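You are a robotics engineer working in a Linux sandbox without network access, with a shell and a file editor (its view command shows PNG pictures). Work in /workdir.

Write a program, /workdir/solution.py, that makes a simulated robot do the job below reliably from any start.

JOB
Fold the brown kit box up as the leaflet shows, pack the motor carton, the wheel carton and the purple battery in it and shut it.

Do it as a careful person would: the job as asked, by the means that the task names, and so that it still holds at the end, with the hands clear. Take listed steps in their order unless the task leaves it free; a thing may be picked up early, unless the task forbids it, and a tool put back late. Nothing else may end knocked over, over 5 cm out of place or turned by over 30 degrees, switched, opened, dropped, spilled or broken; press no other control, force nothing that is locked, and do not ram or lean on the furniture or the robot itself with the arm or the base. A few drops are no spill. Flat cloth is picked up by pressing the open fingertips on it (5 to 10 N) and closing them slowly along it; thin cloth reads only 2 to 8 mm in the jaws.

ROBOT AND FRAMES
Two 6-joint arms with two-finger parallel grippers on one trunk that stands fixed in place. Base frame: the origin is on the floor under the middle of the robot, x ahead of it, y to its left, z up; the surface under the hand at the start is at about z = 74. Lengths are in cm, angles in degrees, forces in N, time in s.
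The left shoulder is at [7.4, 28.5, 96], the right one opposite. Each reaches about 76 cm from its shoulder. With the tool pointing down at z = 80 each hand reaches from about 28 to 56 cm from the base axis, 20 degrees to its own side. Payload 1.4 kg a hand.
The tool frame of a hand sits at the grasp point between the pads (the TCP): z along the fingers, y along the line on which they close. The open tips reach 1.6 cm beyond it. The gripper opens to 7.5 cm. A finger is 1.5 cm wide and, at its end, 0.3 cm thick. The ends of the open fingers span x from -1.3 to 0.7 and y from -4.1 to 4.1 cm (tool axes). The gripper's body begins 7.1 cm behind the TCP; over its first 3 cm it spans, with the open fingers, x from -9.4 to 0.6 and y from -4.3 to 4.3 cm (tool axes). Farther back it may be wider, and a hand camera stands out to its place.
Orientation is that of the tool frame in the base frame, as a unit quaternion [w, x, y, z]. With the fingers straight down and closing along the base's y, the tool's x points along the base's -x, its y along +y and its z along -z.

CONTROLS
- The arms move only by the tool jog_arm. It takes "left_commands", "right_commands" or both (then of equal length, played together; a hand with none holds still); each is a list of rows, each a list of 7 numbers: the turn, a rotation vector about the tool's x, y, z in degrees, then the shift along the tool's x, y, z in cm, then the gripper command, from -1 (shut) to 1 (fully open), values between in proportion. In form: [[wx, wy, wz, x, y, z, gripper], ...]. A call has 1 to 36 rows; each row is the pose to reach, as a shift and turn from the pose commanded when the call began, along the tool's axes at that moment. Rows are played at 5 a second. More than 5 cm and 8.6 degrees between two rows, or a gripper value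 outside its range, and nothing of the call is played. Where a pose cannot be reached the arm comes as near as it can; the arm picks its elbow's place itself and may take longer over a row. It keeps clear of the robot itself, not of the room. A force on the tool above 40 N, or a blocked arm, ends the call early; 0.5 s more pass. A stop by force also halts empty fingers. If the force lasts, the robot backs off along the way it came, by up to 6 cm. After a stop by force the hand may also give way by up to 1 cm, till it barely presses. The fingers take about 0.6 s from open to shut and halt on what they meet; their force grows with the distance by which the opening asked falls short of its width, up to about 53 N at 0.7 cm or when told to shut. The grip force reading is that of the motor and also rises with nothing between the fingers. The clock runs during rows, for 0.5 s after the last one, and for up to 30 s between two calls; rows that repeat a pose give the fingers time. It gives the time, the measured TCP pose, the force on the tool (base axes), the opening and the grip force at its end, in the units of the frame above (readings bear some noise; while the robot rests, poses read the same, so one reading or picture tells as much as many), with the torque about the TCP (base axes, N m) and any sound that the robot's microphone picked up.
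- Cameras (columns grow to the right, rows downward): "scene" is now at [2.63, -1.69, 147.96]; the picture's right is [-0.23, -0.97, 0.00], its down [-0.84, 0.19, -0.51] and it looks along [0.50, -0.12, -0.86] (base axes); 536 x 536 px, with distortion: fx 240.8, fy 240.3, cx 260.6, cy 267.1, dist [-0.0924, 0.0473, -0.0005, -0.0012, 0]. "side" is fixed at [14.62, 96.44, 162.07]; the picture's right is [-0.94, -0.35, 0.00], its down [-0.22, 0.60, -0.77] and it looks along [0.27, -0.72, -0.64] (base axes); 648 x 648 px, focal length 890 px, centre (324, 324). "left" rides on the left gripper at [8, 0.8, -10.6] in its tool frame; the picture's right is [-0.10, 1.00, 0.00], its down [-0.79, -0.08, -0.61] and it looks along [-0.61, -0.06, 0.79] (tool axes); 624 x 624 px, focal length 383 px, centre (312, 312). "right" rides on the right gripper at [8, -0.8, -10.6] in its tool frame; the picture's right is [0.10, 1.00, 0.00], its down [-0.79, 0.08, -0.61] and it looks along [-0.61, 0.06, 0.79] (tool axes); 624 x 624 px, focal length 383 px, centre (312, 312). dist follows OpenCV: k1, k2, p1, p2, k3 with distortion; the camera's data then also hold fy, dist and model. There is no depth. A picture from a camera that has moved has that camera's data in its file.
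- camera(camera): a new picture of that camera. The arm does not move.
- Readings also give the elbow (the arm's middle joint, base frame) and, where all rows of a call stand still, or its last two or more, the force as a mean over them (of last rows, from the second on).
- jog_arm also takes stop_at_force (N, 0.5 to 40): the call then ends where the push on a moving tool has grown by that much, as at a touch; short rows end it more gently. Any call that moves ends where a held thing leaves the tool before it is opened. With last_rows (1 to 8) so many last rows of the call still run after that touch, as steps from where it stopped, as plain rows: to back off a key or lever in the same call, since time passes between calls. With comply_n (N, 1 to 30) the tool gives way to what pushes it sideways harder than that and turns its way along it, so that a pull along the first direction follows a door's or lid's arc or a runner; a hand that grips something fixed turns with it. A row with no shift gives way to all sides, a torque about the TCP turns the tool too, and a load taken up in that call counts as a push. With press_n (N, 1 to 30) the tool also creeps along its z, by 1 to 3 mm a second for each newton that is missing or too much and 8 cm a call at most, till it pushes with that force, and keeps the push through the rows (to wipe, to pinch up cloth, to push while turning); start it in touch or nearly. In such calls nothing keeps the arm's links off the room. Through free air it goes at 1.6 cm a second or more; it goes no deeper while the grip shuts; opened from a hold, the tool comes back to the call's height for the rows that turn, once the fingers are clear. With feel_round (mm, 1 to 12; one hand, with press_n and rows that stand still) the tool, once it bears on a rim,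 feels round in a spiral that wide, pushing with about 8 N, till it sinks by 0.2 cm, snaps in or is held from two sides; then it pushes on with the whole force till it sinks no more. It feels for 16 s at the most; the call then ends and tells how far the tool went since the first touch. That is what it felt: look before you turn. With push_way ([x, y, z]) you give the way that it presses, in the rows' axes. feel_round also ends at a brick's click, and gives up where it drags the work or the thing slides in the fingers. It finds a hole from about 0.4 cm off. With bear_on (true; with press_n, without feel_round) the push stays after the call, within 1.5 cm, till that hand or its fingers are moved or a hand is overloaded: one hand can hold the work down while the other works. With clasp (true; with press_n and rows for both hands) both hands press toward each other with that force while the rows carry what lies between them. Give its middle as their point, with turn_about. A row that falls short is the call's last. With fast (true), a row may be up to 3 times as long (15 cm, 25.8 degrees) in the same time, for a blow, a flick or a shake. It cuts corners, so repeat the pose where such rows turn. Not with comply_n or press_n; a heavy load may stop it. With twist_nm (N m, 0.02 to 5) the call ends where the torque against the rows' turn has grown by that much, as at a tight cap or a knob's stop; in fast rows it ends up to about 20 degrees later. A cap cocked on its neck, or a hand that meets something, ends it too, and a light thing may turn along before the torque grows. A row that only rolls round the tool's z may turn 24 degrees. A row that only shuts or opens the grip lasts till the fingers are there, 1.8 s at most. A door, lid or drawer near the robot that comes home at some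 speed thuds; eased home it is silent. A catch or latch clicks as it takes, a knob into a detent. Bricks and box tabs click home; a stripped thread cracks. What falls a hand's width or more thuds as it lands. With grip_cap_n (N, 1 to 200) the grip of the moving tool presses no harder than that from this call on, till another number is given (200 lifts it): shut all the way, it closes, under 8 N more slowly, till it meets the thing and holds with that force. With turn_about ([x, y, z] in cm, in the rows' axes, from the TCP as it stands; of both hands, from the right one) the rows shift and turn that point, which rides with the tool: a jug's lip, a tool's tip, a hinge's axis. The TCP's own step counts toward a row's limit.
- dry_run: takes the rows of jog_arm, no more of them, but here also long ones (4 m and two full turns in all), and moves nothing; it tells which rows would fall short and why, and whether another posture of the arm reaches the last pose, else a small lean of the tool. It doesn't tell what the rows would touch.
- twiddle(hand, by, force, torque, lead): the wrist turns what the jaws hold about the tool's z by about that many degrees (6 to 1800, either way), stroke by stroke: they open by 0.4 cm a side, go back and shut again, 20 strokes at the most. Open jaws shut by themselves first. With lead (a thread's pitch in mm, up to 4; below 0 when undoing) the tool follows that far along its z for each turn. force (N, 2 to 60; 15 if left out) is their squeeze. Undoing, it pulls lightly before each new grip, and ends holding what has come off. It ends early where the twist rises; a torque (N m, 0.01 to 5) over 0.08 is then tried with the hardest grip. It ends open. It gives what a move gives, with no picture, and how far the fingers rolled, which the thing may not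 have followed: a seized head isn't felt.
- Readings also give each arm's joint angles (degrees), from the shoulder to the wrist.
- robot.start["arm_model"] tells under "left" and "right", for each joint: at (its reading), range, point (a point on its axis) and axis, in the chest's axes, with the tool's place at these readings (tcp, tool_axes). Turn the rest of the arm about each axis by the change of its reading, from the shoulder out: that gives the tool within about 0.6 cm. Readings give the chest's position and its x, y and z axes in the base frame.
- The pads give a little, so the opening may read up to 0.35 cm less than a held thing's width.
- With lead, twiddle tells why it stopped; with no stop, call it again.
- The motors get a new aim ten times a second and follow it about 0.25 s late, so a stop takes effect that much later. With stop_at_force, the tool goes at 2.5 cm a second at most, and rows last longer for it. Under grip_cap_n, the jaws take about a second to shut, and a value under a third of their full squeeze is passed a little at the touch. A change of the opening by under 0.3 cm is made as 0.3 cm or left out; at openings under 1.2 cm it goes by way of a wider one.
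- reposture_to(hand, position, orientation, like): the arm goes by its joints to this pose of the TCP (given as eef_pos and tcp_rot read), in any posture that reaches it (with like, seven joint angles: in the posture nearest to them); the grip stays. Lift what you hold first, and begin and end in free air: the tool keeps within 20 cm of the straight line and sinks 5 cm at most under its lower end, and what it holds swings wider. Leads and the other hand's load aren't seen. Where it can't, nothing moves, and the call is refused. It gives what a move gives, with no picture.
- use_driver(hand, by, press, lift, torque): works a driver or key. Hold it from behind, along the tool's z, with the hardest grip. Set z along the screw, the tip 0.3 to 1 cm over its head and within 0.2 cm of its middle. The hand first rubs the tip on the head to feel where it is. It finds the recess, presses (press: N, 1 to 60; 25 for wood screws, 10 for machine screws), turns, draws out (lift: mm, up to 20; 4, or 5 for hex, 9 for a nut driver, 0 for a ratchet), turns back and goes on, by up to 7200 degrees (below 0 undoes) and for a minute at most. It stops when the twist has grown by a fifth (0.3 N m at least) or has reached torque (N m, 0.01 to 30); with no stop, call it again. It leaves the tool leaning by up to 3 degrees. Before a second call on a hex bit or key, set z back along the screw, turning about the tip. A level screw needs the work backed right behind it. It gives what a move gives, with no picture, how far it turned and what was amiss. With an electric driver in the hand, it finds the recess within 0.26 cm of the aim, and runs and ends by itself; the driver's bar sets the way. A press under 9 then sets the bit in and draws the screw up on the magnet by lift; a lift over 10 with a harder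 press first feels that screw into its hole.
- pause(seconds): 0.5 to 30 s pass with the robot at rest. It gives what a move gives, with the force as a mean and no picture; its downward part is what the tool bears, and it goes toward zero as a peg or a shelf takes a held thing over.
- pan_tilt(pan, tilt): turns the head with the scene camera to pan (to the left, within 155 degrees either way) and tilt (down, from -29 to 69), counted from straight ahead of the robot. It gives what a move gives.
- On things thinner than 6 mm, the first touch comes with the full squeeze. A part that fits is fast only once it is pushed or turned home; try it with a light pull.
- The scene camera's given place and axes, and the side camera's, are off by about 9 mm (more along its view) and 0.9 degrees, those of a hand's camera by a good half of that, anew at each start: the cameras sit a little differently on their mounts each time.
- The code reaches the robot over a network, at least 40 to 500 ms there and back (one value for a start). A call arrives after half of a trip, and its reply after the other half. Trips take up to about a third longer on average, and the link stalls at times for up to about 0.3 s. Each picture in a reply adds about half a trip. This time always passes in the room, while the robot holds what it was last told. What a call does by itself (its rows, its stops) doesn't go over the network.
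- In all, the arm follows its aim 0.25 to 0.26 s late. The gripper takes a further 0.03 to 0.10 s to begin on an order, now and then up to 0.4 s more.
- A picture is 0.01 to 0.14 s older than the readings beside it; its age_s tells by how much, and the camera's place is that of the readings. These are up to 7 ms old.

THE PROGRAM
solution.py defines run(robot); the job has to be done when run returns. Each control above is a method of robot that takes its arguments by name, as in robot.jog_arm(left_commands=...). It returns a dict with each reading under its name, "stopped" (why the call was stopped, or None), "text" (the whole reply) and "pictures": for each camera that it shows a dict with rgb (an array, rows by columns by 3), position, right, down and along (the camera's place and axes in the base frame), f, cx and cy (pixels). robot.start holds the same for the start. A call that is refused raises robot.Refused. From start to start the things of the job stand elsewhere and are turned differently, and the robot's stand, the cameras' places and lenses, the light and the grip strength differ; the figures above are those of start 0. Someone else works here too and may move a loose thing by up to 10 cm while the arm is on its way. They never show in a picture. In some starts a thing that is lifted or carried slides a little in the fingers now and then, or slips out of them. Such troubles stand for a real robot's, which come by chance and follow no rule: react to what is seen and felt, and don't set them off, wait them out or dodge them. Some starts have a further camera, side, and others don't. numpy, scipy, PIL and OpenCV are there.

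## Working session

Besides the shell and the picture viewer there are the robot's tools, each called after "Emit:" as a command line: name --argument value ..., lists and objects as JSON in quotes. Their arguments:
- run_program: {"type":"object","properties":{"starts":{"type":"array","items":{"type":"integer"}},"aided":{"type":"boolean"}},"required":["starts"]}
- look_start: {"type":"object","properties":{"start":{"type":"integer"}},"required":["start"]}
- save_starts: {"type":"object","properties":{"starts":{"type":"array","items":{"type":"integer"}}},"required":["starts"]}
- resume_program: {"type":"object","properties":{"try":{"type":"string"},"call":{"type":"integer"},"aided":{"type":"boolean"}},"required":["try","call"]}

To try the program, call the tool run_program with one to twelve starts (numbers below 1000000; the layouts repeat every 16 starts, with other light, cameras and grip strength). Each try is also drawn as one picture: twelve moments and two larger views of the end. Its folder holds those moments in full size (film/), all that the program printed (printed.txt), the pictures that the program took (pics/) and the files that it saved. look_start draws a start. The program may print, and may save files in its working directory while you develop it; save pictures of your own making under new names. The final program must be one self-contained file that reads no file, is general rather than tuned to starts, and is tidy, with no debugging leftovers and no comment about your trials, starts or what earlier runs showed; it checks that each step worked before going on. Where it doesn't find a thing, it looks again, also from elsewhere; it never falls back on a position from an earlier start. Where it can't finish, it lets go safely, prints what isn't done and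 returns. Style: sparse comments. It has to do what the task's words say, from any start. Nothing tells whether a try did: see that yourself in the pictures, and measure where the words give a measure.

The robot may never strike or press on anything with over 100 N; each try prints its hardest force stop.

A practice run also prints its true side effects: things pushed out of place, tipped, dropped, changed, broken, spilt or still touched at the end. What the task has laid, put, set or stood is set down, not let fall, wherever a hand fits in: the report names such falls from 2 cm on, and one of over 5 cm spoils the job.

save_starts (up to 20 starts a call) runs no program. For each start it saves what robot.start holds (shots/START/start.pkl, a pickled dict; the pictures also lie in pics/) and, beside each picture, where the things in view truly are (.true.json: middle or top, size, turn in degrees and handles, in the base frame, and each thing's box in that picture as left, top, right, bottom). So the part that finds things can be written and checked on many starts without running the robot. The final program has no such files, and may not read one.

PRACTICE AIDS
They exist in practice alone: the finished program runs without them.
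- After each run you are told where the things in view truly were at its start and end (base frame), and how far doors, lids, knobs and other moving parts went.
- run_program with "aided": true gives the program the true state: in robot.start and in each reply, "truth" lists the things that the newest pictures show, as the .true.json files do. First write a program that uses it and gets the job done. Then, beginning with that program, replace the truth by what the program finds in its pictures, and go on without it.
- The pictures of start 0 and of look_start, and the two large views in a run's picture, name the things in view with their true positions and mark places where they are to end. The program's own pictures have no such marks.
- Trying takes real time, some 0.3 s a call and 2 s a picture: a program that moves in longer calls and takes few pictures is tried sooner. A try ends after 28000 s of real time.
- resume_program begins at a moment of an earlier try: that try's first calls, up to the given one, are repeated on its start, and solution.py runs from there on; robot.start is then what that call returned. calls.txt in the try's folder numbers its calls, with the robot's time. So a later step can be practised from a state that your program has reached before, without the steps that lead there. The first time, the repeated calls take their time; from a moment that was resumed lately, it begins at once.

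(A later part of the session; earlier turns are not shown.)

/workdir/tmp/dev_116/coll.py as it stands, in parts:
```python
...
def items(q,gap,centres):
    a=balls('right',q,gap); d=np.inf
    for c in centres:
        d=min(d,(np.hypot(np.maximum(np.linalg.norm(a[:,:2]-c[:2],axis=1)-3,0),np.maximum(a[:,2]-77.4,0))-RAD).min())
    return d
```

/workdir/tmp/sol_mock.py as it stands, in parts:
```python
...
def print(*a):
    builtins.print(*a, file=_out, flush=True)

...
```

```bash
cd /workdir && sed -n 330,600p dev/job.py; cat dev/pack.py dev/main.py
```

```text
def astride(box, height, gap=0.0):
    return box.aim((0, -8.3, height), tool(V(0.04, 0, -1), -X), gap, V(0, 0, 0), V(-0.2, 0, 1.6))


def seat_tabs(body, box, height):
    """Squeezes the doubled wall and strokes it downward with a light grip, till both tabs have clicked."""
    arm = body.arm['right']
    for _ in range(3):
        body.go(right=astride(box, height), rows=4, hold=3, grip_cap_n=200)
        state(body, box, 'shut', 'right')  #DEV
        body.go(right=astride(box, 0.5).but(F=-14 * Z), hold=4, grip_cap_n=7)
        state(body, box, 'seat', 'right')  #DEV
        if body.clicks >= 2 or arm.gap < 0.5:
            break
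        if arm.gap < 1.3:
            height = 3.2
            body.go(right=[astride(box, 0.5), astride(box, 0.5, 1.8), astride(box, height, 1.8)], rows=2, grip_cap_n=200)
    height = box.local(arm.place())[2]
    body.go(right=[astride(box, height), astride(box, height, OPEN), astride(box, 11, OPEN)], rows=3, grip_cap_n=200)
    box.angles.update(LOCKED)


def lock_front(body, box):
    body.swing(right=astride(box, 9, 4))
    body.go(right=astride(box, 3.2, 3), step=1.2)
    seat_tabs(body, box, 3.2)


def box_grip(box):
    return box.aim((1, -8.3, 1.2), tool(V(0.36, 0, -1), -X), 0, -3 * Z, V(-0.2, 0, 1.6))


def slide(body, box, *goal):
    """Moves the box that the right hand holds over the table; the goal may include a tilt."""
    path = [box_grip(b) for b in box.way_to(goal)]
    box.move(*goal)
    body.go(right=path, hold=2)


@contextlib.contextmanager
def holding(body, box, goal=None):
    """The right hand shuts on the doubled front wall and moves the box to the goal. Whatever happens then, it sets the box down again."""
    grip = box_grip(box)
    body.swing(right=grip.eased(7 * Z).but(gap=4))
    body.go(right=grip.eased().but(gap=4), step=1.2)
    body.go(right=grip, hold=4, grip_cap_n=200)
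    state(body, box, 'taken', 'right')  #DEV
    if not 0.55 < body.arm['right'].gap < 1.35 or np.linalg.norm(body.arm['right'].place() - grip.p) > 2.5:
        raise Trouble('the front wall was missed')
    try:
        if goal is not None:
            slide(body, box, *goal)
        yield
    except Trouble:
        body.recover(['left'])
        body.arm['right'].aim = body.arm['right'].aim.but(gap=0)
        raise
    finally:
        if box.tilt:
            slide(body, box, *box.place)
        let_go(body, 'right', 4)


def move_box(body, box, goal):
    with holding(body, box, goal):
        pass


def lid_place(body, box):
    return body.table.spot(box, 39, 10, 13.5, (-12, -14), (14, 34))


def fold_back_ears(body, box):
    with holding(body, box, lid_place(body, box)):
        flatten(body, box, 'back wall')
        for side in HANDS:
            if box.angles[side + ' back ear'] < 78:
                swing_ear(body, box, side + ' back ear')


def flap_grip(box, angles, slant=38):
    """The left hand shut on the lid's flap, from its free edge."""
    box = box.folded(angles)
    c = Crease(box, 'lid flap', 0, 3.95)
    way = c.way(box.angles['lid flap'])
    return box.aim(c.o + 1.3 * way, tool(X * sin(slant) - way * cos(slant), -X), 0, (0, 0, 0), V(-0.2, 0, 1.6))


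def slope(box):
    return box.angles['back wall'] + box.angles['lid']


def take_flap(body, box):
    """Tips the box forward as far as it takes to get the lid off the table, and shuts the left hand on the flap."""
    if slope(box) + box.angles['lid flap'] < 28:
        slide(body, box, *box.place, 33 - slope(box) - box.angles['lid flap'])
    first = flap_grip(box, {'back wall': box.angles['back wall'] - box.tilt / 12})
    body.swing(left=first.shifted(-5 * first.R[:, 2] + 6 * Z).but(gap=OPEN))
    body.go(left=[first.shifted(-5 * first.R[:, 2]).but(gap=OPEN), first.but(gap=OPEN)], step=1.2)
    body.go(left=first, rows=5, hold=3)
    state(body, box, 'pinched', *HANDS)  #DEV
    if not pinching(body, 'left'):
        raise Trouble('the flap was missed')


def lead_flap(body, box, path, **options):
    """Both hands go through rows of tilt, back wall, lid and flap angles and a pull."""
    boxes = [box.moved(*box.place, row[0]) for row in path]
    pulls = [flap_grip(b, dict(zip(('back wall', 'lid', 'lid flap'), row[1:4]))).but(F=b.R @ V(0, -1, 3) * row[4]) for b, row in zip(boxes, path)]
    body.go(left=pulls, right=[box_grip(b) for b in boxes], **options)
    box.move(*box.place, path[-1][0])


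def raise_back(body, box):
    with holding(body, box, lid_place(body, box)):
        take_flap(body, box)
        rows = (0.6, 16, 9, 0, 0), (0.25, 30, 18, 0, 0), (0, 42, 26, 0, 0), (0, 58, 30, -5, 0.5), (0, 78, 34, -14, 1)
        lead_flap(body, box, [(box.tilt * share, *row) for share, *row in rows], hold=2)
        state(body, box, 'up', *HANDS)  #DEV
        lead_flap(body, box, [(0, 56, 28, 0, 0), (0, 38, 10, 0, 0)])
        let_go(body, 'left', 5)
    box.angles.update({'back wall': 36, 'lid': 4, 'lid flap': 0})


def fold_flap(body, box, top=124):
    with holding(body, box, lid_place(body, box)):
        take_flap(body, box)
        lead_flap(body, box, [(0, 33, 5, a, 0) for a in np.linspace(box.angles['lid flap'], top, 11)], hold=2)
        set_crease(body, 15)
        state(body, box, 'flap', *HANDS)  #DEV
        lead_flap(body, box, [(0, 33, 5, a, 0) for a in np.linspace(top, 76, 4)])
        let_go(body, 'left', 4)
    box.angles.update({'back wall': 35, 'lid': 4, 'lid flap': 73})


def wing_grip(box, side, angle, slant, least=0, gap=0.0, clear=0.0):
    """The left hand's outer pad on a wing of the lid, from the wing's upper end. The jaws are rolled by the least angle or more."""
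    c, up = Crease(box, side + ' lid wing', 26, 3.95), frames(box.angles)['lid'][0] @ Y
    way = c.way(max(angle, least))
    R = tool(-up * cos(slant) - way * sin(slant), -way)
    pad = V(0.6, -np.sign(R[:, 1] @ c.way(angle + 90)) * gap / 2, 1.6)
    return box.aim(c.o + 2.2 * c.way(angle) - clear * c.way(angle + 90), R, gap, (0, 0, 0), pad)


def wing_roll(arm, box, side, top=112):
    """The merit of the best roll of a wing that is in reach, the way of the open jaws to it, and the grips along the roll."""
    now, best, room = box.angles[side + ' lid wing'], (0, [], []), 3 + 3 * box.tries[f'fold wing {side}']
    for skip, slant in itertools.product((0, 15, 30, 45), (14, 4, 28, 40, -6)):
        first = now + skip
        around = wing_grip(box, side, now, slant, first, 6, 3 * cos(skip))
        approach = [around.shifted(-4.5 * around.R[:, 2]), around]
        if top - skip / 4 > best[0] + 2 and all(arm.free(aim, room) for aim in approach):
            angles = np.linspace(first, top, 10)
            grips = list(itertools.takewhile(lambda grip: arm.free(grip, 5), (wing_grip(box, side, a, slant) for a in angles)))
            if grips and angles[len(grips) - 1] - skip / 4 > best[0]:
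                approach += [wing_grip(box, side, a, slant, first, 3) for a in np.linspace(now, first, 3)]
                best = angles[len(grips) - 1] - skip / 4, approach, grips
    return best


def wing_place(body, box, side):
    """The place and tilt of the box at which the left wrist can roll that wing; None if it stands about as well."""
    table = body.table
    merit = lambda b: wing_roll(body.arm['left'], b, side)[0] - abs(b.place - box.place) @ (0.5, 0.2, 0.25) - b.tilt / 4
    places = [box.moved(*p, max(steep - slope(box), 0)) for *p, steep in itertools.product((*range(35, 44, 3), box.place[0]), (6, 10), (0, 9, 18), (38, 50))]
    places = [b for b in places if table.gap(b.place, (-10, -10), (10, 10)) > 0 and b.place[0] > table.edge + 9 and b.outline()[:, 0].min() > STAND[0] + 1.5]
    if not places:
        raise Trouble('there is no room to turn the box')
    best = max(places, key=merit)
    print('wing place', side, V(*best.place, best.tilt, merit(best), merit(box)).round())  #DEV
    return V(*best.place, best.tilt) if merit(best) > merit(box) + 3 else None


def fold_wing(body, box, side):
    """Shuts the left hand on a wing and rolls the wrist."""
    with holding(body, box, wing_place(body, box, side)):
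        _, approach, grips = wing_roll(body.arm['left'], box, side)
        if not grips:
            raise Trouble(f'the {side} wing is out of reach')
        body.swing(left=approach[0])
        body.go(left=approach[1:], step=1.2)
        body.go(left=grips[0], hold=3, grip_cap_n=50)
        body.go(left=grips[0], grip_cap_n=200)
        state(body, box, f'pinched {len(grips)}', 'left')  #DEV
        if not pinching(body, 'left'):
            raise Trouble(f'the {side} wing was missed')
        body.go(left=grips, right=box_grip(box).but(F=-10 * Z), hold=2)
        set_crease(body, 10)
        state(body, box, 'wing', *HANDS)  #DEV
        body.go(left=grips[::-1][:6])
        let_go(body, 'left', 4)
    box.angles[side + ' lid wing'] = 56


def press_wing(body, box, side):
    """One fingertip pins the lid to the table, and the shutting jaws draw the other over the wing and press it flat."""
    inward = X * SIDE[side]

    def aim(gap, down=0.0, share=0.0, pin=3.6):
        lean = np.interp(gap, (1.8, 3.0, 5, OPEN), (14, 28, 29, 11))
        R = tool(-inward * sin(lean) - Z * cos(lean), Y)
        lid, place = frames({n: box.angles[n] * share for n in ('back wall', 'lid')})['lid']
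        force = down * (np.interp(gap, (2, 3.5, 5, 6.5), (0, 0.15, 0.15, 0)) * inward - Z)
        return box.aim(lid @ (V(0, 22.5, CARD) - pin * inward) + place, R, gap, force, V(0, np.sign(R[:, 1] @ inward) * gap / 2, 1.6))
    wide = max(2.9 + 3.95 * cos(box.angles[side + ' lid wing']), 3.6)
    with holding(body, box, lid_place(body, box)):
        body.swing(left=aim(OPEN, 0, 1, wide).shifted(8 * Z))
        hover = [aim(OPEN, 0, share, pin).shifted(0.7 * Z) for share, pin in ((1, wide), (0.5, wide), (0, wide), (0, 3.3))]
        body.go(left=hover, step=1.2, hold=2)
        body.go(left=[aim(OPEN), aim(OPEN, 14)], hold=1)
        state(body, box, 'pinned', 'left')  #DEV
        over = [aim(gap, 22) for gap in np.arange(7, 1.7, -0.4)]
        body.go(left=over + over[-1:] * 5 + [aim(1.8, 12)])
        state(body, box, 'pressed', 'left')  #DEV
        body.go(left=[aim(gap, 10) for gap in (3, 4, 5, 6, OPEN)] + [aim(OPEN), aim(OPEN).shifted(9 * Z)])
    box.angles.update({side + ' lid wing': 96, 'back wall': 1, 'lid': 1})


def on_lid(box, back, lid, radius, force=0.0, ahead=0.0):
    """The left hand's shut fingertips on the outside of the lid."""
    c = Crease(box.folded({'back wall': back}), 'lid', 0, radius)
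    lean = np.interp(box.tilt + back + lid, (50, 100, 180), (58, 48, 25)) + box.tilt
    R = rot(X, -lean) @ tool(V(0.5, 0, -1), -X)
    return box.aim(c.at(lid) - 0.3 * c.way(lid + 90), R, 0, force * c.way(lid + 90) - ahead * Y, V(-0.2, 0, 1.6))


def round_lid(box, aim):
    """The left hand drawn back from the lid, and from there raised upright above it."""
    back = aim.eased(rot(Z, box.place[2]) @ V(0, 7, 2))
    return back, back.shifted(10 * Z).but(R=tool(V(0.2, -0.4, -1), -X))


def shoehorn(box, lean):
    """The right hand astride the front wall: the outer finger is a stop for the box, the back of the inner one leads the flap in."""
    R, gap = rot(X, lean) @ tool(V(0.3, 0, -1), -X), 1.22 + lean / 40
    return box.aim((1, -8.9, 4.2), R, gap, Y, V(-0.2, -np.sign(R[1, 1]) * gap / 2, 1.6))


def shut_lid(body, box):
    """Pushes the lid over from behind, by short moves so as to notice a jam. The shoehorn is steepened once the flap has met it."""
    back, lid = box.angles['back wall'], box.angles['lid']
    height = lambda: box.local(body.arm['left'].place())[2]
    horn = shoehorn(box, 35)
    body.swing(right=horn.eased(box.R @ V(0, -3, 6)))
    body.go(right=[horn.eased(box.R @ V(0, -1, 0.5)), horn.eased()], step=1)
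    behind = on_lid(box, back - 10, lid, 14)
    body.swing(left=round_lid(box, behind)[1])
    body.go(left=[round_lid(box, behind)[0], behind])
    up = [on_lid(box, *row) for row in ((back + 8, lid + 6, 13.5, 1), (62, 24, 12, 1.5), (78, 26, 9, 2.5), (90, 28, 6.5, 3.5)) if row[0] > back]
    body.go(left=up, right=horn, step=1.2, hold=2)
    body.go(left=[on_lid(box, 90, a, 6.5, 4, 1.5) for a in (35, 44, 52, 58)], step=0.7, hold=2)
    state(body, box, 'down', *HANDS)  #DEV
    clear = bool(height() < 10.1)
    for lean, angle, force in ((35, 65, 4), (27, 72, 7), (19, 77, 10), (19, 81, 14), (13, 82, 19)) * clear:
        horn = shoehorn(box, lean)
        body.go(left=on_lid(box, 90, angle, 6.5, force, 1.5), right=horn, rows=3, hold=2)
        state(body, box, f'lean {lean} {force}', *HANDS)  #DEV
        if height() < 6.4:
            body.go(left=on_lid(box, 90, 90, 6.5, 12), right=horn.eased(-2.7 * horn.R[:, 2]), rows=6, hold=3)
            state(body, box, 'pressed', *HANDS)  #DEV
            leave(body, 10)
            box.angles.update({'back wall': 88, 'lid': 93, 'lid flap': 86})
            return
    body.go(left=[on_lid(box, *row) for row in ((90, 60, 6.5), (90, 28, 6.5), (70, 20, 9), (45, 10, 13))])
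    body.go(left=list(round_lid(box, body.arm['left'].aim)), right=horn.eased(-8 * horn.R[:, 2]))
    box.angles.update({'back wall': 50, 'lid': 38 if clear else 22})
    raise Trouble('the lid jammed')


SLOTS_IN_BOX = {'motor carton': (3.8, 0.8), 'wheel carton': (-3.4, 3.2), 'purple battery': (-3.4, -2.8)}


def item_grip(point, heading, tilt, gap, side=0.0):
    """The jaws about a thing on the surface at that point, with the fingers pointing along the heading and down."""
    ahead = rot(Z, heading) @ X
    return Aim(point + 1.15 * Z, rot(ahead, side) @ tool(ahead * sin(tilt) - Z * cos(tilt), -ahead), gap, at=V(-0.2, 0, 1.0))


def choose_grip(arm, item):
    """The grip on the thing that is in reach and least askew, and the width that it shuts on."""
    options = []
    for quarter, tilt, side in itertools.product(range(4), (22, 29, 36), (0, 9, -9, 18, -18)):
        width = item.size[1 - quarter % 2]
        grip = item_grip(item.foot, item.yaw + 90 * quarter, tilt, min(width + 2.4, OPEN), side)
        room = min(arm.room(grip), arm.room(grip.shifted(8 * Z)))
        cost = abs(side) / 9 + (tilt - 22) / 14 + 0.2 * width + 2 * (width > 5.5) + max(12 - room, 0) / 3 + 2 * item.crowded(grip) + 5 * (not arm.free(grip))
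        options.append((cost, len(options), grip, width))
    return min(options)[2:]


def pack(body, box, item):
    """Sets a thing down at its place in the box. It is sighted anew before the fingers go down."""
    arm = body.arm['right']
    for _ in range(4):
        grip, width = choose_grip(arm, item)
        above = grip.shifted(-3 * grip.R[:, 2] + 5 * Z)
        if np.linalg.norm(arm.aim.tcp - above.tcp) < 2 and np.linalg.norm(rotvec(arm.aim.R.T @ above.R)) < 25:
            break
        body.swing(right=above.but(gap=OPEN))
        sight_item(body, box, item, 'right')
    else:
        raise Trouble(f'the {item.name} does not lie still')
    body.go(right=[grip.shifted(4 * Z), grip], step=1.2, hold=1)
    held = grip.but(gap=0)
    body.go(right=held, hold=6, grip_cap_n=30)
    state(body, box, f'gripped {width}', 'right')  #DEV
    if abs(arm.gap - width + 0.1) > 0.6:
        raise Trouble(f'the {item.name} was missed')
    slot = item_grip(box.at(*SLOTS_IN_BOX[item.name], CARD), box.place[2] + 90, 24, 0)
    body.go(right=held.shifted(7 * Z), carrying=True)
    body.go(right=slot.shifted(7.5 * Z), by_joints=True, carrying=True, hold=2)
    body.go(right=[slot.shifted(Z), slot.but(F=-3 * Z)], step=0.8, hold=2, carrying=True)
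    state(body, box, 'set', 'right')  #DEV
    if abs(arm.gap - width + 0.1) > 0.8:
        raise Trouble(f'the {item.name} was lost on the way')
    free = slot.but(gap=min(width + 1.4, OPEN))
    body.go(right=[slot, free, free, free.shifted(4 * Z), free.shifted(8 * Z)], rows=2, grip_cap_n=200)
    item.put(box.at(*SLOTS_IN_BOX[item.name], CARD), box.place[2] + 90 * (width == item.size[1]))


def off(box, goal, reach, turn):
    d = box.place - goal[:3]
    return np.hypot(*d[:2]) > reach or abs((d[2] + 180) % 360 - 180) > turn


def shut(box):
    return slope(box) > 172 and box.angles['back wall'] > 80


def tray_place(body, box):
    """Where the blank should lie for the next fold, with room for the hands; None if it lies well."""
    near, far = box.angles['left side'], box.angles['right side']
    room = (-14, -20 if min(near, far) < 72 else -22.5), (np.interp(far, (35, 50, 75), (17, 15.5, 13.2)), 34)
    return body.table.spot(box, 38.5, 12, 8 if far < 72 and near < 12 else 13.5, *room)


def tray_step(body, box):
    """The next step while the front wall is not rolled over."""
    A, goal = box.angles, tray_place(body, box)
    if goal is not None:
        return tow if A['right side'] > 72 else drag, goal
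    for side, start in (('right', start_far_side), ('left', start_near_side)):
        if A[side + ' side'] < 12:
            return start,
        if A[side + ' side'] < 86 - 3 * box.tries['bend side ' + side] and A[side + ' front ear'] < 45:
            return raise_side if A[side + ' side'] < 36 else bend_side, side
    for side in HANDS:
        if A[side + ' front ear'] < 78:
            return fold_front_ear, side
    return (start_front,) if A['front wall'] < 9 else (roll_front,)


def lid_step(body, box):
    """The next step till the lid is ready to be shut."""
    A = box.angles
    if min(A['left back ear'], A['right back ear']) < 78:
        return fold_back_ears,
    for side in HANDS:
        if A[side + ' lid wing'] < 42:
            return (raise_back,) if slope(box) < 25 or A['lid flap'] > 30 else (fold_wing, side)
    for side in HANDS:
        if A[side + ' lid wing'] < 89.5:
            return press_wing, side
    if slope(box) < 25:
        return raise_back,
    if A['lid flap'] < 58:
        return fold_flap,


def packing_step(body, box, items):
    goal = body.table.spot(box, 38, 7, 11, (-12, -14), (14, 30))
    if goal is not None:
        return move_box, goal
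    for item in items:
        if not item.packed(box):
            return pack, item
    return shut_lid,


def next_step(body, box, items):
    if box.angles['inner wall'] < 85:
        return tray_step(body, box)
    if body.clicks < 2 and box.tries['lock front'] < 2:
        return lock_front,
    if not shut(box):
        return lid_step(body, box) or packing_step(body, box, items)


def work(body):
    box = survey(body)
    items = [Item(name) for name in ITEMS]
    proceed(body, box, items)


def proceed(body, box, items):
    while step := next_step(body, box, items):
        action, *arguments = step
        name = ' '.join([action.__name__.replace('_', ' ')] + [str(a) for a in arguments if isinstance(a, (str, Item))])
        box.tries[name] += 1
        box.shoves = box.shoves + 1 if action in (drag, tow, move_box) else 0
        if box.tries[name] > (20 if box.shoves else 8 if action is start_far_side else 5):
            raise Trouble(f'could not {name}')
        if begin_step(body, box, name, arguments, items): return  #DEV
        try:
            action(body, box, *arguments)
        except Trouble as why:
            print(f'{name}: {why}')
            body.recover()
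            box.move(*box.place)
        look(body, box, items)
```

```bash
cd /workdir && cat dev/debug.py dev/e54.py dev/lib.py mk.py o.sh mocks.sh dev/mock.py
```

```text
import builtins, pickle, time, base64, zlib, traceback
np.set_printoptions(suppress=True, linewidth=220, precision=2)
_out = open('out.txt', 'w')
def print(*a):
    builtins.print(*a, file=_out, flush=True)

class D:
    T, fresh, log, pics, calls, clock, last, cps = {}, [], [], [], 0, 0.0, None, {}

def _back():
    t = D.T['brown kit box']
    q = (V(*D.T['lid']['centre']) - t['centre']) @ rot(Z, t['yaw']) @ rot(X, t['tilt'])
    def miss(b):
        R, o = frames({'back wall': b, 'lid': D.T['lid']['now']})['lid']
        return np.linalg.norm((R @ V(0, 21.625, 0.15) + o - (0, 0, 0.15) - q)[1:])
    D.T['back wall'] = dict(D.T.get('back wall', {}), now=float(min(np.arange(-45, 100, 0.5), key=miss)))

def _note(r):
    for t in r.get('truth') or []:
        D.T[t['name'].replace('brown kit box ', '')] = t
    D.fresh = [t['name'].replace('brown kit box ', '') for t in r.get('truth') or []]
    if 'brown kit box' in D.fresh:
        _sides()
        if 'lid' in D.fresh and 'back wall' not in D.fresh: _back(); D.fresh.append('back wall')
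    if 'clock' in r: D.clock = r['clock']
    if 'left_eef_pos' in r: D.last = r

_call = Body.call
def _logged(s, control, **kw):
    r = _call(s, control, **kw)
    D.calls += 1
    _note(r)
    D.log.append((D.calls, control, {k: v for k, v in r.items() if k not in ('pictures', 'truth', 'text')}))
    if control == 'camera':
        D.pics.append(dict(call=D.calls, cam=kw['camera'], pic=r['pictures'][kw['camera']], blind=getattr(s.arm.get(kw['camera']), 'blind', False)))
    else:
        for line in r['text'].split('\n'):
            k = line.split(':')[0]
            if not (k.startswith(('left_', 'right_', 'chest', 'head', 'clock')) or 'joints allow' in k or 'so far' in k):
                print('   !!', D.calls, line)
    return r
Body.call = _logged

def _sides():
    t = D.T['brown kit box']; R = rot(Z, t['yaw']) @ rot(X, t['tilt'] * (t['tilt'] > 1.5))
    for side, sg in (('left', -1), ('right', 1)):
        for e in (' front ear', ' back ear'):
            if side + ' side' not in D.fresh and side + e in D.fresh:
                q, a = (V(*D.T[side + e]['pivot']) - t['centre']) @ R, V(*D.T[side + e]['axis']) @ R
                a = a * np.sign(a[0] * (q[0] - sg * 9.15) + a[2] * q[2])
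                D.T[side + ' side'] = dict(now=math.degrees(math.atan2(a[2], sg * a[0]))); D.fresh.append(side + ' side')

def true_box(box):
    t = D.T['brown kit box']
    tilt = t['tilt'] if t['tilt'] > 1.5 else 0
    box.move(*(V(*t['centre']) + rot(Z, t['yaw']) @ V(0, 8.8 * (1 - cos(tilt)) + 0.15 * sin(tilt), 0))[:2], t['yaw'], tilt)
    for n in NAMES[1:]:
        if n in D.fresh and 'now' in D.T[n]: box.angles[n] = D.T[n]['now']

SHORT = {n: ''.join(w[0] for w in n.split()).upper() for n in NAMES}
SHORT.update({'lid': 'LID', 'lid flap': 'FLAP'})
def state(body, box, tag='', *hands):
    t = D.T.get('brown kit box')
    msg = f"[{D.calls} {D.clock:.0f}s] {tag}:"
    if t:
        d = box.local(V(*t['centre']) + (*D.gauge[:2], 0))
        msg += f" box {d[0]:.1f} {d[1]:.1f} {d[2]:.1f} y{(t['yaw'] + D.gauge[2] - box.place[2] + 180) % 360 - 180:.0f} t{t['tilt']:.0f} | " + ' '.join(f"{SHORT[n]} {D.T[n]['now']:.0f}" for n in NAMES if n in D.fresh and not (box.angles['inner wall'] > 85 and n in LOCKED and abs(D.T[n]['now'] - LOCKED[n]) < 4) and 'now' in D.T[n] and abs(D.T[n]['now']) > 2.5)
    f = lambda v: ','.join(f'{x:.1f}' for x in v)
    for h in hands:
        a = body.arm[h]
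        msg += f" | {h[0]} {f(box.local(a.place()))} e {f((a.place() - a.aim.p) @ box.R)} F {','.join(f'{x:.0f}' for x in a.force() @ box.R)} g {a.gap:.1f}/{D.last[h + '_gripper_force']:.0f}"
    print(msg)
    D.cps[D.calls] = snapshot(body, box)

def snapshot(body, box):
    arms = {h: dict(vars(a), aim=dict(vars(a.aim)), table=None, blind=np.packbits(a.blind)) for h, a in body.arm.items()}
    return pickle.dumps(dict(arms=arms, box=vars(box), calls=D.calls, T=D.T, gauge=D.gauge, clicks=body.clicks, head=body.head, table=D.table and vars(D.table), items=[vars(i) for i in D.items]))

def restore(robot):
    S = pickle.loads(zlib.decompress(base64.b64decode(SAVED)))
    body = Body.__new__(Body); body.robot = robot; body.arm = {}; body.head = S.get('head'); body.clicks = S.get('clicks', 0)
    for h, d in S['arms'].items():
        a = body.arm[h] = Arm.__new__(Arm); a.unsure = True; a.blind = False; a.table = None; vars(a).update(d); a.aim = Aim(**d['aim'])
        if getattr(a.blind, 'dtype', 0) == np.uint8: a.blind = np.unpackbits(a.blind).reshape(624, 624) > 0 if len(a.blind) > 1 else False
    box = Box(0, 0, 0); vars(box).update(S['box']); box.tries = collections.Counter(box.tries)
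    D.calls, D.T, D.gauge = S['calls'], S['T'], S.get('gauge', np.zeros(3))
    D.table = Table.__new__(Table); vars(D.table).update(S.get('table') or dict(edge=23, things=np.zeros((0, 2))))
    if not hasattr(D.table, 'foot'): D.table.foot = np.full(len(Table.ys), D.table.things[D.table.things[:, 1] > 0, 0].min(initial=61))
    if len(D.table.foot) < len(Table.ys): D.table.foot = np.r_[D.table.foot, np.full(len(Table.ys) - len(D.table.foot), 200)]
    body.use(D.table)
    D.items = [Item(n) for n in ITEMS]
    for i, d in zip(D.items, S.get('items', ())): vars(i).update(d)
    if 'lid' in D.T: _back()
    if type(robot).__name__ == 'Mock': robot.resume(body, D.T)
    return body, box

def begin(robot):
    body = Body(robot)
    D.items = [Item(n) for n in ITEMS]
    if MOCK(body):
        for h in HANDS: body.settle(h, PARKED[h])
        box = Box(0, 0, 0); true_box(box); D.table = Table.__new__(Table); vars(D.table).update(robot.table)
        body.use(D.table)
    else:
        box = survey(body); D.table = body.table
        print('edge', D.table.edge, 'end', D.table.end, 'foot', D.table.foot[60::20], [a.offset.round(1) for a in body.arm.values()])
    if D.T: t = D.T['brown kit box']; D.gauge = box.place - (*t['centre'][:2], t['yaw']); print('gauge', D.gauge)
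    if P.get('aided'): true_items()
    return body, box

def run(robot):
    _note(robot.start)
    D.side = 'side' in robot.start.get('pictures', {}) or globals().get('HAS_SIDE')
    body = None
    try:
        body, box = restore(robot) if 'SAVED' in globals() else begin(robot)
        if type(robot).__name__ == 'Mock': robot.body, robot.box = body, box
        exp(body, box)
    except Trouble as e:
        print('FAILED', e, [f'{f.name}:{f.lineno}' for f in traceback.extract_tb(e.__traceback__)][1:4])
        if body: state(body, box, 'at failure', *HANDS)
    finally:
        pickle.dump((D.log, D.pics, D.looks), open('log.pkl', 'wb'))
        pickle.dump(D.cps, open('cps.pkl', 'wb'))

MOCK = lambda body: type(body.robot).__name__ == 'Mock'
D.table, D.items, D.looks, D.step, D.gauge = None, [], [], '', np.zeros(3)

def begin_step(body, box, name, arguments, items):
    D.step = name
    box.tries[name] -= 1; D.cps[D.calls] = snapshot(body, box); box.tries[name] += 1
    print(f'## {D.calls} {name}', *[np.round(a, 1) for a in arguments if isinstance(a, (float, int, np.ndarray))])
    return any(name.startswith(k) for k in P.get('stop', ()))

def true_items():
    for i in D.items:
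        t = D.T.get(i.name)
        if t: i.put(V(*t['centre'][:2] + D.gauge[:2], t['foot_top_z'][0]), t['yaw'])

def gather(body, box, cameras):
    views = []
    for c in cameras:
        v = body.view(c); D.seen |= set(D.fresh); D.pics[-1]['pose'] = v.p, v.R
        views.append(v)
    return views

def keep(body, box, kind, first):
    D.fresh = list(D.seen)
    D.looks.append(dict(kind=kind, step=D.step, call=D.calls, pics=list(range(first, len(D.pics))), box=pickle.loads(pickle.dumps(vars(box))), items=[dict(vars(i)) for i in D.items],
                        truth={n: D.T[n] for n in D.seen}, gauge=D.gauge))

def look(body, box, items=()):
    hands, views, first, D.seen = HANDS, [], len(D.pics), set()
    for x in (5, -7):
        home(body, box, hands, x)
        if not MOCK(body): views += gather(body, box, hands)
    if MOCK(body): return
    views += gather(body, box, ['scene'])
    keep(body, box, 'box', first)
    state(body, box, 'look')
    for i in D.items:
        t = D.T.get(i.name)
        if t and i.foot is not None and np.linalg.norm(V(*t['centre'][:2]) + D.gauge[:2] - i.foot[:2]) > 1.2: print('     MOVED', i.name, i.foot, t['centre'], t['yaw'], t['tilt'])
    true_box(box); true_items()
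    box.move(*(box.place + D.gauge), box.tilt)
    for v in views: v.error = (0.15, 0.3) if v.arm else (0.3, 0.3)
    before = box.place
    scores, poses = polish(views, box, [], (8, 6, 4, 3, 2, 1.5, 1))
    print('     seen', (box.place - before).round(1), ' '.join(f'{len(s)}/{s.mean():.1f}' for s in scores if len(s)))

def sight_item(body, box, item, camera):
    if MOCK(body): return
    first, D.seen = len(D.pics), set()
    before = item.foot
    gather(body, box, [camera]); keep(body, box, item.name, first); true_items()
    if np.linalg.norm(before - item.foot) > 1: print('     MOVED', item.name, before, item.foot)
P.update(aided=1)
def exp(body, box):
    proceed(body, box, D.items)
import sys; sys.path.insert(0,'/workdir/dev')
import sys,pickle,json,glob,os,time
for _f in ('kin','model','see','body','sight','look','job'): exec(open(f'/workdir/dev/{_f}.py').read())
np.set_printoptions(suppress=True,linewidth=200,precision=2)
def draw(view,pose,angles,scores=None,edges=None,k=1):
    im=cv2.resize(view.rgb[...,::-1],None,fx=k,fy=k,interpolation=cv2.INTER_CUBIC).copy()
    e=Edges(view,pose,angles,2); sc=e.score(np.zeros(len(e.ids)))
    for p,s in zip(e.uv,sc): cv2.circle(im,(int((p[0]+.5)*k*8-4),int((p[1]+.5)*k*8-4)),10,(0,255,0) if s>0.3 else (0,0,255) if s<-0.3 else (0,255,255),-1,cv2.LINE_AA,3)
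    return im
def grid(ims,cols,sz=None,out='/workdir/tmp/a.png'):
    ims=[cv2.resize(i,(sz,sz),interpolation=cv2.INTER_AREA) if sz else i for i in ims]
    while len(ims)%cols: ims.append(ims[0]*0)
    cv2.imwrite(out,np.vstack([np.hstack(ims[i:i+cols]) for i in range(0,len(ims),cols)]))
def start(n): return pickle.load(open(f'/workdir/shots/{n}/start.pkl','rb'))
def truth(n):
    return {t['name'].replace('brown kit box ',''):t for f in glob.glob(f'/workdir/shots/{n}/pics/*.true.json') for t in json.load(open(f))['things']}
def truebox(T): t=T['brown kit box']; return Box(*t['centre'][:2],t['yaw'])
def loadpic(f):
    d=json.load(open(f.replace('.png','.json'))); d['rgb']=cv2.imread(f)[...,::-1].copy(); return d
def fill(T):
    """True angles of all panels, with parents derived from their children."""
    t=T['brown kit box']; tilt=t['tilt'] if t['tilt']>1.5 else 0
    c,s=math.cos(math.radians(tilt)),math.sin(math.radians(tilt))
    b=Box(*(V(*t['centre'])+rot(Z,t['yaw'])@V(0,8.8*(1-c)+0.15*s,0))[:2],t['yaw'],tilt); A={}
    for n in NAMES[1:]:
        if n in T and 'now' in T[n]: A[n]=T[n]['now']
    for side,sg in (('left',-1),('right',1)):
        for e in (' front ear',' back ear'):
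            if side+' side' not in A and side+e in T:
                q=b.local(V(*T[side+e]['pivot'])); a=V(*T[side+e]['axis'])@b.R; a*=np.sign(a[0]*(q[0]-sg*9.15)+a[2]*(q[2]-0.15))
                A[side+' side']=math.degrees(math.atan2(a[2],sg*a[0]))
    return b,A
def looks(run):
    L,P,K=pickle.load(open(glob.glob(f'/workdir/runs/{run}*')[0]+'/log.pkl','rb')); out=[]
    for k in K:
        views=[]
        for i in k['pics']:
            v=View(P[i]['pic']); v.p,v.R=P[i]['pose']; v=cardish(v); v.free*=~np.array(P[i].get('blind',False)); v.cam=P[i]['cam']; views.append(v)
        box=Box(0,0,0); vars(box).update(k['box']); out.append(dict(k,views=views,box=box))
    return out
def case(f):
    k=pickle.load(open(f if '/' in f else glob.glob(f'/workdir/tmp/set/*{f}*')[0],'rb')); views=[]
    for p in k['pics']:
        v=View(p['pic']); v.p,v.R=p['pose']; v=cardish(v); v.cam=p['cam']; v.arm=None if v.cam=='scene' else v.cam
        v.blind=np.unpackbits(p['blind']).reshape(624,624)>0 if len(p['blind'])>1 else np.zeros(v.free.shape,bool)
        v.free*=~v.blind; views.append(v)
        v.stroke,v.tolerances,v.error=(4,(6,3),(0.15,0.3)) if v.arm else (2.5,(2,1),(0.3,0.3))
    k['views']=views
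    for key in ('pred','before'):
        b=Box(0,0,0); vars(b).update(k[key]); k[key]=b
    t=k['true']=k['pred'].moved(*k['place']); t.angles.update(k['angles'])
    return k
SHORT = {n: ''.join(w[0] for w in n.split()).upper() for n in NAMES}; SHORT.update({'lid': 'LID', 'lid flap': 'FLAP'})
#!/usr/bin/env python3
# mk.py exp.py [run checkpoint]
import sys, base64, zlib, glob, os, pickle
mods=[m for m in ('kin','model','see','body','sight','look','job','pack','main','debug') if os.path.exists(f'/workdir/dev/{m}.py')]
s=''.join(open(f'/workdir/dev/{m}.py').read() for m in mods)+'\n\n'+open(f'/workdir/dev/{sys.argv[1]}.py').read()
if len(sys.argv)>2:
    d=glob.glob(f'/workdir/runs/{sys.argv[2]}*')[0]; k=sys.argv[3]; raw=open(f'{d}/cp_{k}.pkl','rb').read() if os.path.exists(f'{d}/cp_{k}.pkl') else pickle.load(open(f'{d}/cps.pkl','rb'))[int(k) if k.isdigit() else k]
    n=int(d.split('start')[1])
    s+=f'\nSAVED={base64.b64encode(zlib.compress(raw))!r}\nHAS_SIDE={os.path.exists(d+"/pics/000_side.png") or os.path.exists(f"/workdir/shots/{n}/pics/000_side.png")}\n'
    print('resume',os.path.basename(d),pickle.loads(raw)['calls'])
open('/workdir/solution.py','w').write(s)
#!/bin/bash
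# o.sh run [from-call] [to-call]: compact log
for d in runs/$1*; do echo "=== $d"; grep -v '^left [0-9]\|^right [0-9]\|^scene' $d/out.txt | awk -v a=${2:-0} -v b=${3:-99999} '/^## /{n=$2} n>=a&&n<=b||/^FAILED/' | sed 's/ 0\.[12] y/ y/; s/ t0 |/ |/; s/: box/:/; s/-0\.0/0/g; s/\b0\.0/0/g; s/, approached as far as the arm can//; s/; the commanded pose.*//' | cut -c1-${W:-190}; tail -3 $d/printed.txt | cut -c1-200; done
#!/bin/bash
one() { n=$1; { echo -n "== $n "; OMP_NUM_THREADS=1 OPENBLAS_NUM_THREADS=1 python3 dev/mock.py $n 2>&1 | cut -c1-150; grep -o 'wing place.*\]\|over 1..' tmp/mock$n/out.txt | uniq | tr '\n' ';'; echo; } | sed 's/arms.sent.plate.table.joint.endlag.items//' > tmp/m_$n.txt; }
export -f one; L=${@:-0 1 2 3 4 5 6 7 8 9 10 11 12 13 14 15}
cp solution.py tmp/sol_mock.py; export SOL=/workdir/tmp/sol_mock.py
echo $L | tr ' ' '\n' | xargs -P 2 -I{} bash -c 'one {}'
for n in $L; do cat tmp/m_$n.txt; done > tmp/m.txt; grep -v '  near' tmp/m.txt | cut -c1-230
import sys, json, glob, os, runpy, pickle
sys.path.insert(0,'/workdir/dev')
from kin import *
import coll
class Mock:
    body=None
    class Refused(Exception): pass
    def __init__(s, n):
        s.start=pickle.load(open(f'/workdir/shots/{n}/start.pkl','rb'))
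        T={}
        for f in glob.glob(f'/workdir/shots/{n}/pics/*.true.json'):
            for t in json.load(open(f))['things']: T[t['name']]=t
        if len(sys.argv)>4: T['brown kit box']['centre'][:2]=map(float,sys.argv[2:4]); T['brown kit box']['yaw']=float(sys.argv[4])
        s.start['truth']=list(T.values()); s.trace=[]; s.near={}
        t=T['blue parts tray']; g=np.array([(a,b,0) for a in np.arange(-5.75,6,.5) for b in np.arange(-12,12.1,.5)])@rot(Z,t['yaw']).T+t['centre']
        far=[67,66,61,60.5,54,70,66,59.5,49,51,58,58.5,62,52,70,68][n%16]
        s.table=dict(edge=[26,27,26.5,22,22,31,30,22,22,22,22,22.3,22,22,29.5,24.5][n%16],end=[-50,-41,-43,-50,-41,-48,-44,-53,-48,-39,-54,-45,-50,-50,-44,-50][n%16],foot=np.where(abs(np.arange(-62,66,.5)-13)<22,far,999.),things=np.vstack([g[:,:2],[(far,y) for y in range(-8,36)]]))
        s.items=[T[k]['centre'] for k in ('motor carton','wheel carton','purple battery')]
        s.cur=dict(s.start,text='clock: 0'); s.P={h:(np.array(s.start[h+'_eef_pos']),quat_R(s.start[h+'_tcp_rot'])) for h in HANDS}
    def resume(s, body, T):
        s.cur['truth']=[t for t in T.values() if 'name' in t]
        for h,a in body.arm.items(): s.P[h]=fk(h,a.sent); s.put(h,*fk(h,a.q))
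    def put(s,h,p,R): s.cur[h+'_eef_pos']=list(p); s.cur[h+'_tcp_rot']=R_quat(R)
    def reposture_to(s,hand,position,orientation):
        s.P[hand]=np.array(position),quat_R(orientation); s.put(hand,*s.P[hand]); return dict(s.cur)
    def jog_arm(s, left_commands=None, right_commands=None, **kw):
        if 'part' not in sys._getframe(3).f_locals: return dict(s.cur)
        part=sys._getframe(3).f_locals['part']; hands=sys._getframe(3).f_locals['hands']; body=sys._getframe(3).f_locals['s']
        f=sys._getframe(3); 
        while f.f_code.co_name in ('play','go','swing','<lambda>','push','land','leave'): f=f.f_back
        for row in part:
            Q={h:(row[hands.index(h)][0],row[hands.index(h)][2]) if h in hands else (body.arm[h].sent,body.arm[h].aim) for h in HANDS}
            A={h:ik(h,Q[h][1].tcp,Q[h][1].R) for h in HANDS}; g={h:Q[h][1].gap for h in HANDS}
            v=[coll.apart(A['left'],A['right'],*g.values()),coll.apart(Q['left'][0],Q['right'][0],*g.values()),min(min(coll.plate(h,A[h],g[h]),coll.plate(h,Q[h][0],g[h])) for h in HANDS),min(coll.floor(h,A[h],g[h]) for h in HANDS),min(body.arm[h].room(Q[h][1]) for h in HANDS),0,coll.items(A['right'],g['right'],s.items) if f.f_code.co_name!='pack' else 9]
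            k=f"""{f.f_globals['D'].step}/{f.f_code.co_name}:{f.f_lineno}:{f.f_locals.get("side",f.f_locals.get("name",""))}"""; s.near[k]=np.minimum(s.near.get(k,99),v)
        off=np.max([abs(r[0]-body.arm[h].joints(r[2])) for row in part for h,r in zip(hands,row)],0); s.near[k][5]=min(s.near[k][5],-max(np.linalg.norm(rotvec(fk(h,r[0])[1].T@fk(h,body.arm[h].joints(r[2]))[1])) for h,r in zip(hands,part[-1])))
        if os.environ.get('OFF') and off.max()>9: print(sys._getframe(1).f_globals['D'].calls+1,k,off.round(0),np.max([np.linalg.norm(fk(h,r[0])[0]-fk(h,body.arm[h].joints(r[2]))[0]) for row in part for h,r in zip(hands,row)]).round(1))
        for row in part: s.trace.append({h:(dict(vars(row[hands.index(h)][2])) if h in hands else dict(vars(body.arm[h].aim))) for h in HANDS})
        for h,rows in (('left',left_commands),('right',right_commands)):
            if rows is None: continue
            assert 1<=len(rows)<=36
            p0,R0=s.P[h]; pp,Rp=p0,R0
            for row in rows:
                R=R0@turned(row[:3]); p=p0+R0@row[3:6]
                k=3 if kw.get('fast') else 1
                assert np.linalg.norm(p-pp)<=5*k and np.linalg.norm(rotvec(R.T@Rp))<=8.6*k, ('row too long',np.linalg.norm(p-pp),np.linalg.norm(rotvec(R.T@Rp)))
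                pp,Rp=p,R
            s.P[h]=(p,R); s.put(h,*fk(h,body.arm[h].joints(part[-1][hands.index(h)][2]))); s.cur[h+'_finger_gap']=(rows[-1][6]+1)*3.75 or (f.f_locals['width'] if f.f_code.co_name=='pack' else 0.9 if h=='right' and (f.f_code.co_name=='holding' or s.cur[h+'_finger_gap']==0.9) else 0.2)
        if f.f_code.co_name=='shut_lid' and 'left' in hands and part[-1][hands.index('left')][2].F[2]<-9: s.put('left',*fk('left',body.arm['left'].joints(part[-1][hands.index('left')][2].shifted(-1.5*Z))))
        s.cur['clock']+=len(part)*0.2+0.7
        if f.f_code.co_name=='seat_tabs': body.clicks=2
        return dict(s.cur)
    def camera(s,camera): return dict(text='',pictures={camera:s.start['pictures'].get(camera,s.start['pictures']['scene'])},truth=s.cur['truth'])
    def pause(s,seconds): return s.cur
    def pan_tilt(s,**k): return s.cur
if __name__=='__main__':
    os.makedirs(d:=f'/workdir/tmp/mock{sys.argv[1]}',exist_ok=True); os.chdir(d)
    m=Mock(int(sys.argv[1])); runpy.run_path(os.environ.get('SOL','/workdir/solution.py'))['run'](m); pickle.dump(m.trace,open('trace.pkl','wb'))
    bad=[l for l in open('out.txt') if 'FAILED' in l or 'cannot' in l or 'missed' in l or 'no room' in l or 'out of' in l][:3]
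    print(bad or 'mock ok', round(m.cur['clock']))
    for k,v in m.near.items():
        if (v<(2,1.5,1,0.5,4,-18,0.5)).any(): print('  near',k,'arms/sent/plate/table/joint/endlag/items',v.round(1))
```

```bash
cd /workdir && cat tmp/show.py tmp/scan.py; python3 - <<'E'
import pickle
res=pickle.load(open('tmp/ev.pkl','rb'))
for r in res:
    bad={n:(round(a),round(b)) for n,(a,b) in r[3].items() if abs(a-b)>7}
    if bad: print(r[0],r[1],round(r[4],2),bad)
E
```

```text
exec(open('/workdir/dev/lib.py').read())
ims=[]
for f in sys.argv[1:]:
    k=case(f); b=k['true']; sc,poses=polish(k['views'],b,[],(6,4,3,2,1.5,1))
    print(k['step'],{SHORT[n]:round(a) for n,a in k['angles'].items() if abs(a)>2})
    for v,p in zip(k['views'],poses):
        im=draw(v,p,b.angles) if os.environ.get('DOT') else v.rgb[...,::-1]
        if not v.arm: c=v.project(b.at(0,7,0)).astype(int); im=im[max(c[1]-90,0):c[1]+90,max(c[0]-90,0):c[0]+90]
        ims.append(cv2.resize(im,(624,624),interpolation=cv2.INTER_CUBIC))
grid(ims,5 if len(ims)>5 else 3,400 if len(ims)>5 else 624)
import os; os.environ['OMP_NUM_THREADS']=os.environ['OPENBLAS_NUM_THREADS']='1'
exec(open('/workdir/dev/lib.py').read()); cv2.setNumThreads(1)
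from multiprocessing import Pool
R2={'side': (0, 126), 'ear': (-56, 126), 'front wall': (0, 91), 'wall top': (0, 91), 'inner wall': (0, 101),'back wall': (-10, 91), 'lid': (-20, 97), 'flap': (-56, 121), 'wing': (-10, 121)}
R2={n: next(r for k, r in R2.items() if n.endswith(k)) for n in NAMES[1:]}
def one(f):
    k=case(f); b=k['true']; V_=k['views']
    if b.tilt: return None
    sc,poses=polish(V_,b,[],(6,4,3,2,1.5,1))
    for v in V_: v.maps=line_maps(v,v.tolerances)
    out={}
    for n in k['angles']:
        if b.angles['inner wall']>85 and n in LOCKED: continue
        a=np.r_[np.arange(*R2[n],3),b.angles[n]]
        out[n]=(a,[rate(V_,poses,{**b.angles,n:a},l) for l in (1,)])
    return os.path.basename(f)[2:-4],k['step'],out
if __name__=='__main__':
    t=time.time(); fs=sorted(glob.glob('/workdir/tmp/set/b_*'))[::int(sys.argv[1])]
    with Pool(2) as p: res=[r for r in p.map(one,fs,1) if r]
    pickle.dump(res,open('/workdir/tmp/scan.pkl','wb')); print(len(res),time.time()-t)
    for n in NAMES[1:]:
        rows=[(f,o[n]) for f,s,o in res if n in o]; bad=[]; m=[]
        for f,(a,c) in rows:
            c=c[0]; near=abs(a-a[-1])<=8; far=abs(a-a[-1])>14; d=c[near].max()-c[far].max(); m.append(d)
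            if d<0: bad.append(f'{f}:{a[-1]:.0f}>{a[far][c[far].argmax()]:.0f}({d:.1f})')
        print(SHORT[n],len(rows),np.percentile(m,[0,5,25,50]).round(1),len(bad),' '.join(bad[:5]))
116_s11_231 roll front 1.56 {'inner wall': (93, 103)}
116_s11_265 raise back 1.44 {'lid flap': (1, 53)}
116_s5_143 start near side 0.76 {'right side': (87, 94)}
116_s5_157 raise side left 0.54 {'right front ear': (-25, -12)}
116_s5_176 bend side left 0.62 {'lid flap': (0, 16), 'right front ear': (-21, -14)}
119_s11_409 lift lid 1.48 {'left lid wing': (96, 104)}
119_s11_429 fold flap 1.41 {'lid flap': (82, -37)}
119_s11_525 shut lid 1.22 {'back wall': (50, 2), 'lid': (42, 96), 'lid flap': (68, 122), 'left lid wing': (96, 88)}
119_s11_543 shut lid 1.65 {'back wall': (52, 43), 'lid': (53, 63), 'lid flap': (-8, 99), 'left lid wing': (94, 102), 'right lid wing': (93, 101)}
119_s11_563 fold flap 1.57 {'lid': (49, 58), 'right lid wing': (93, 81)}
119_s11_583 fold flap 1.47 {'lid flap': (90, -40)}
122_s11_457  0.8 {'back wall': (88, 10), 'lid': (94, 1), 'lid flap': (86, 75), 'left back ear': (89, 76), 'left lid wing': (94, 86)}
123_s15_279 roll front 1.5 {'wall top': (81, 90)}
123_s15_500 shut lid 1.66 {'lid flap': (86, 72), 'right lid wing': (94, 82)}
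123_s5_055 start far side 1.26 {'left lid wing': (0, -10)}
123_s5_171 tow 1.3 {'left lid wing': (0, -9)}
124_s9_364 raise back 1.54 {'lid flap': (1, 52)}
125_s9_545 shut lid 1.82 {'lid flap': (87, 116), 'right lid wing': (95, 83)}
```

```bash
cd /workdir && python3 tmp/show.py 116_s11_265 119_s11_429 119_s11_525 119_s11_543
```

```text
raise back {'FW': 90, 'WT': 86, 'IW': 95, 'BW': 34, 'LID': 2, 'LS': 89, 'LFE': 90, 'LBE': 90, 'RS': 90, 'RFE': 90, 'RBE': 91}
fold flap {'FW': 89, 'WT': 84, 'IW': 96, 'BW': 2, 'LID': 7, 'FLAP': 82, 'LS': 89, 'LFE': 90, 'LBE': 90, 'LLW': 96, 'RS': 90, 'RFE': 90, 'RBE': 90, 'RLW': 94}
shut lid {'FW': 89, 'WT': 84, 'IW': 96, 'BW': 50, 'LID': 42, 'FLAP': 68, 'LS': 89, 'LFE': 90, 'LBE': 90, 'LLW': 96, 'RS': 90, 'RBE': 90, 'RLW': 94}
shut lid {'FW': 89, 'WT': 84, 'IW': 95, 'BW': 52, 'LID': 53, 'FLAP': -8, 'LS': 90, 'LFE': 90, 'LBE': 88, 'LLW': 94, 'RS': 90, 'RBE': 89, 'RLW': 93}
```

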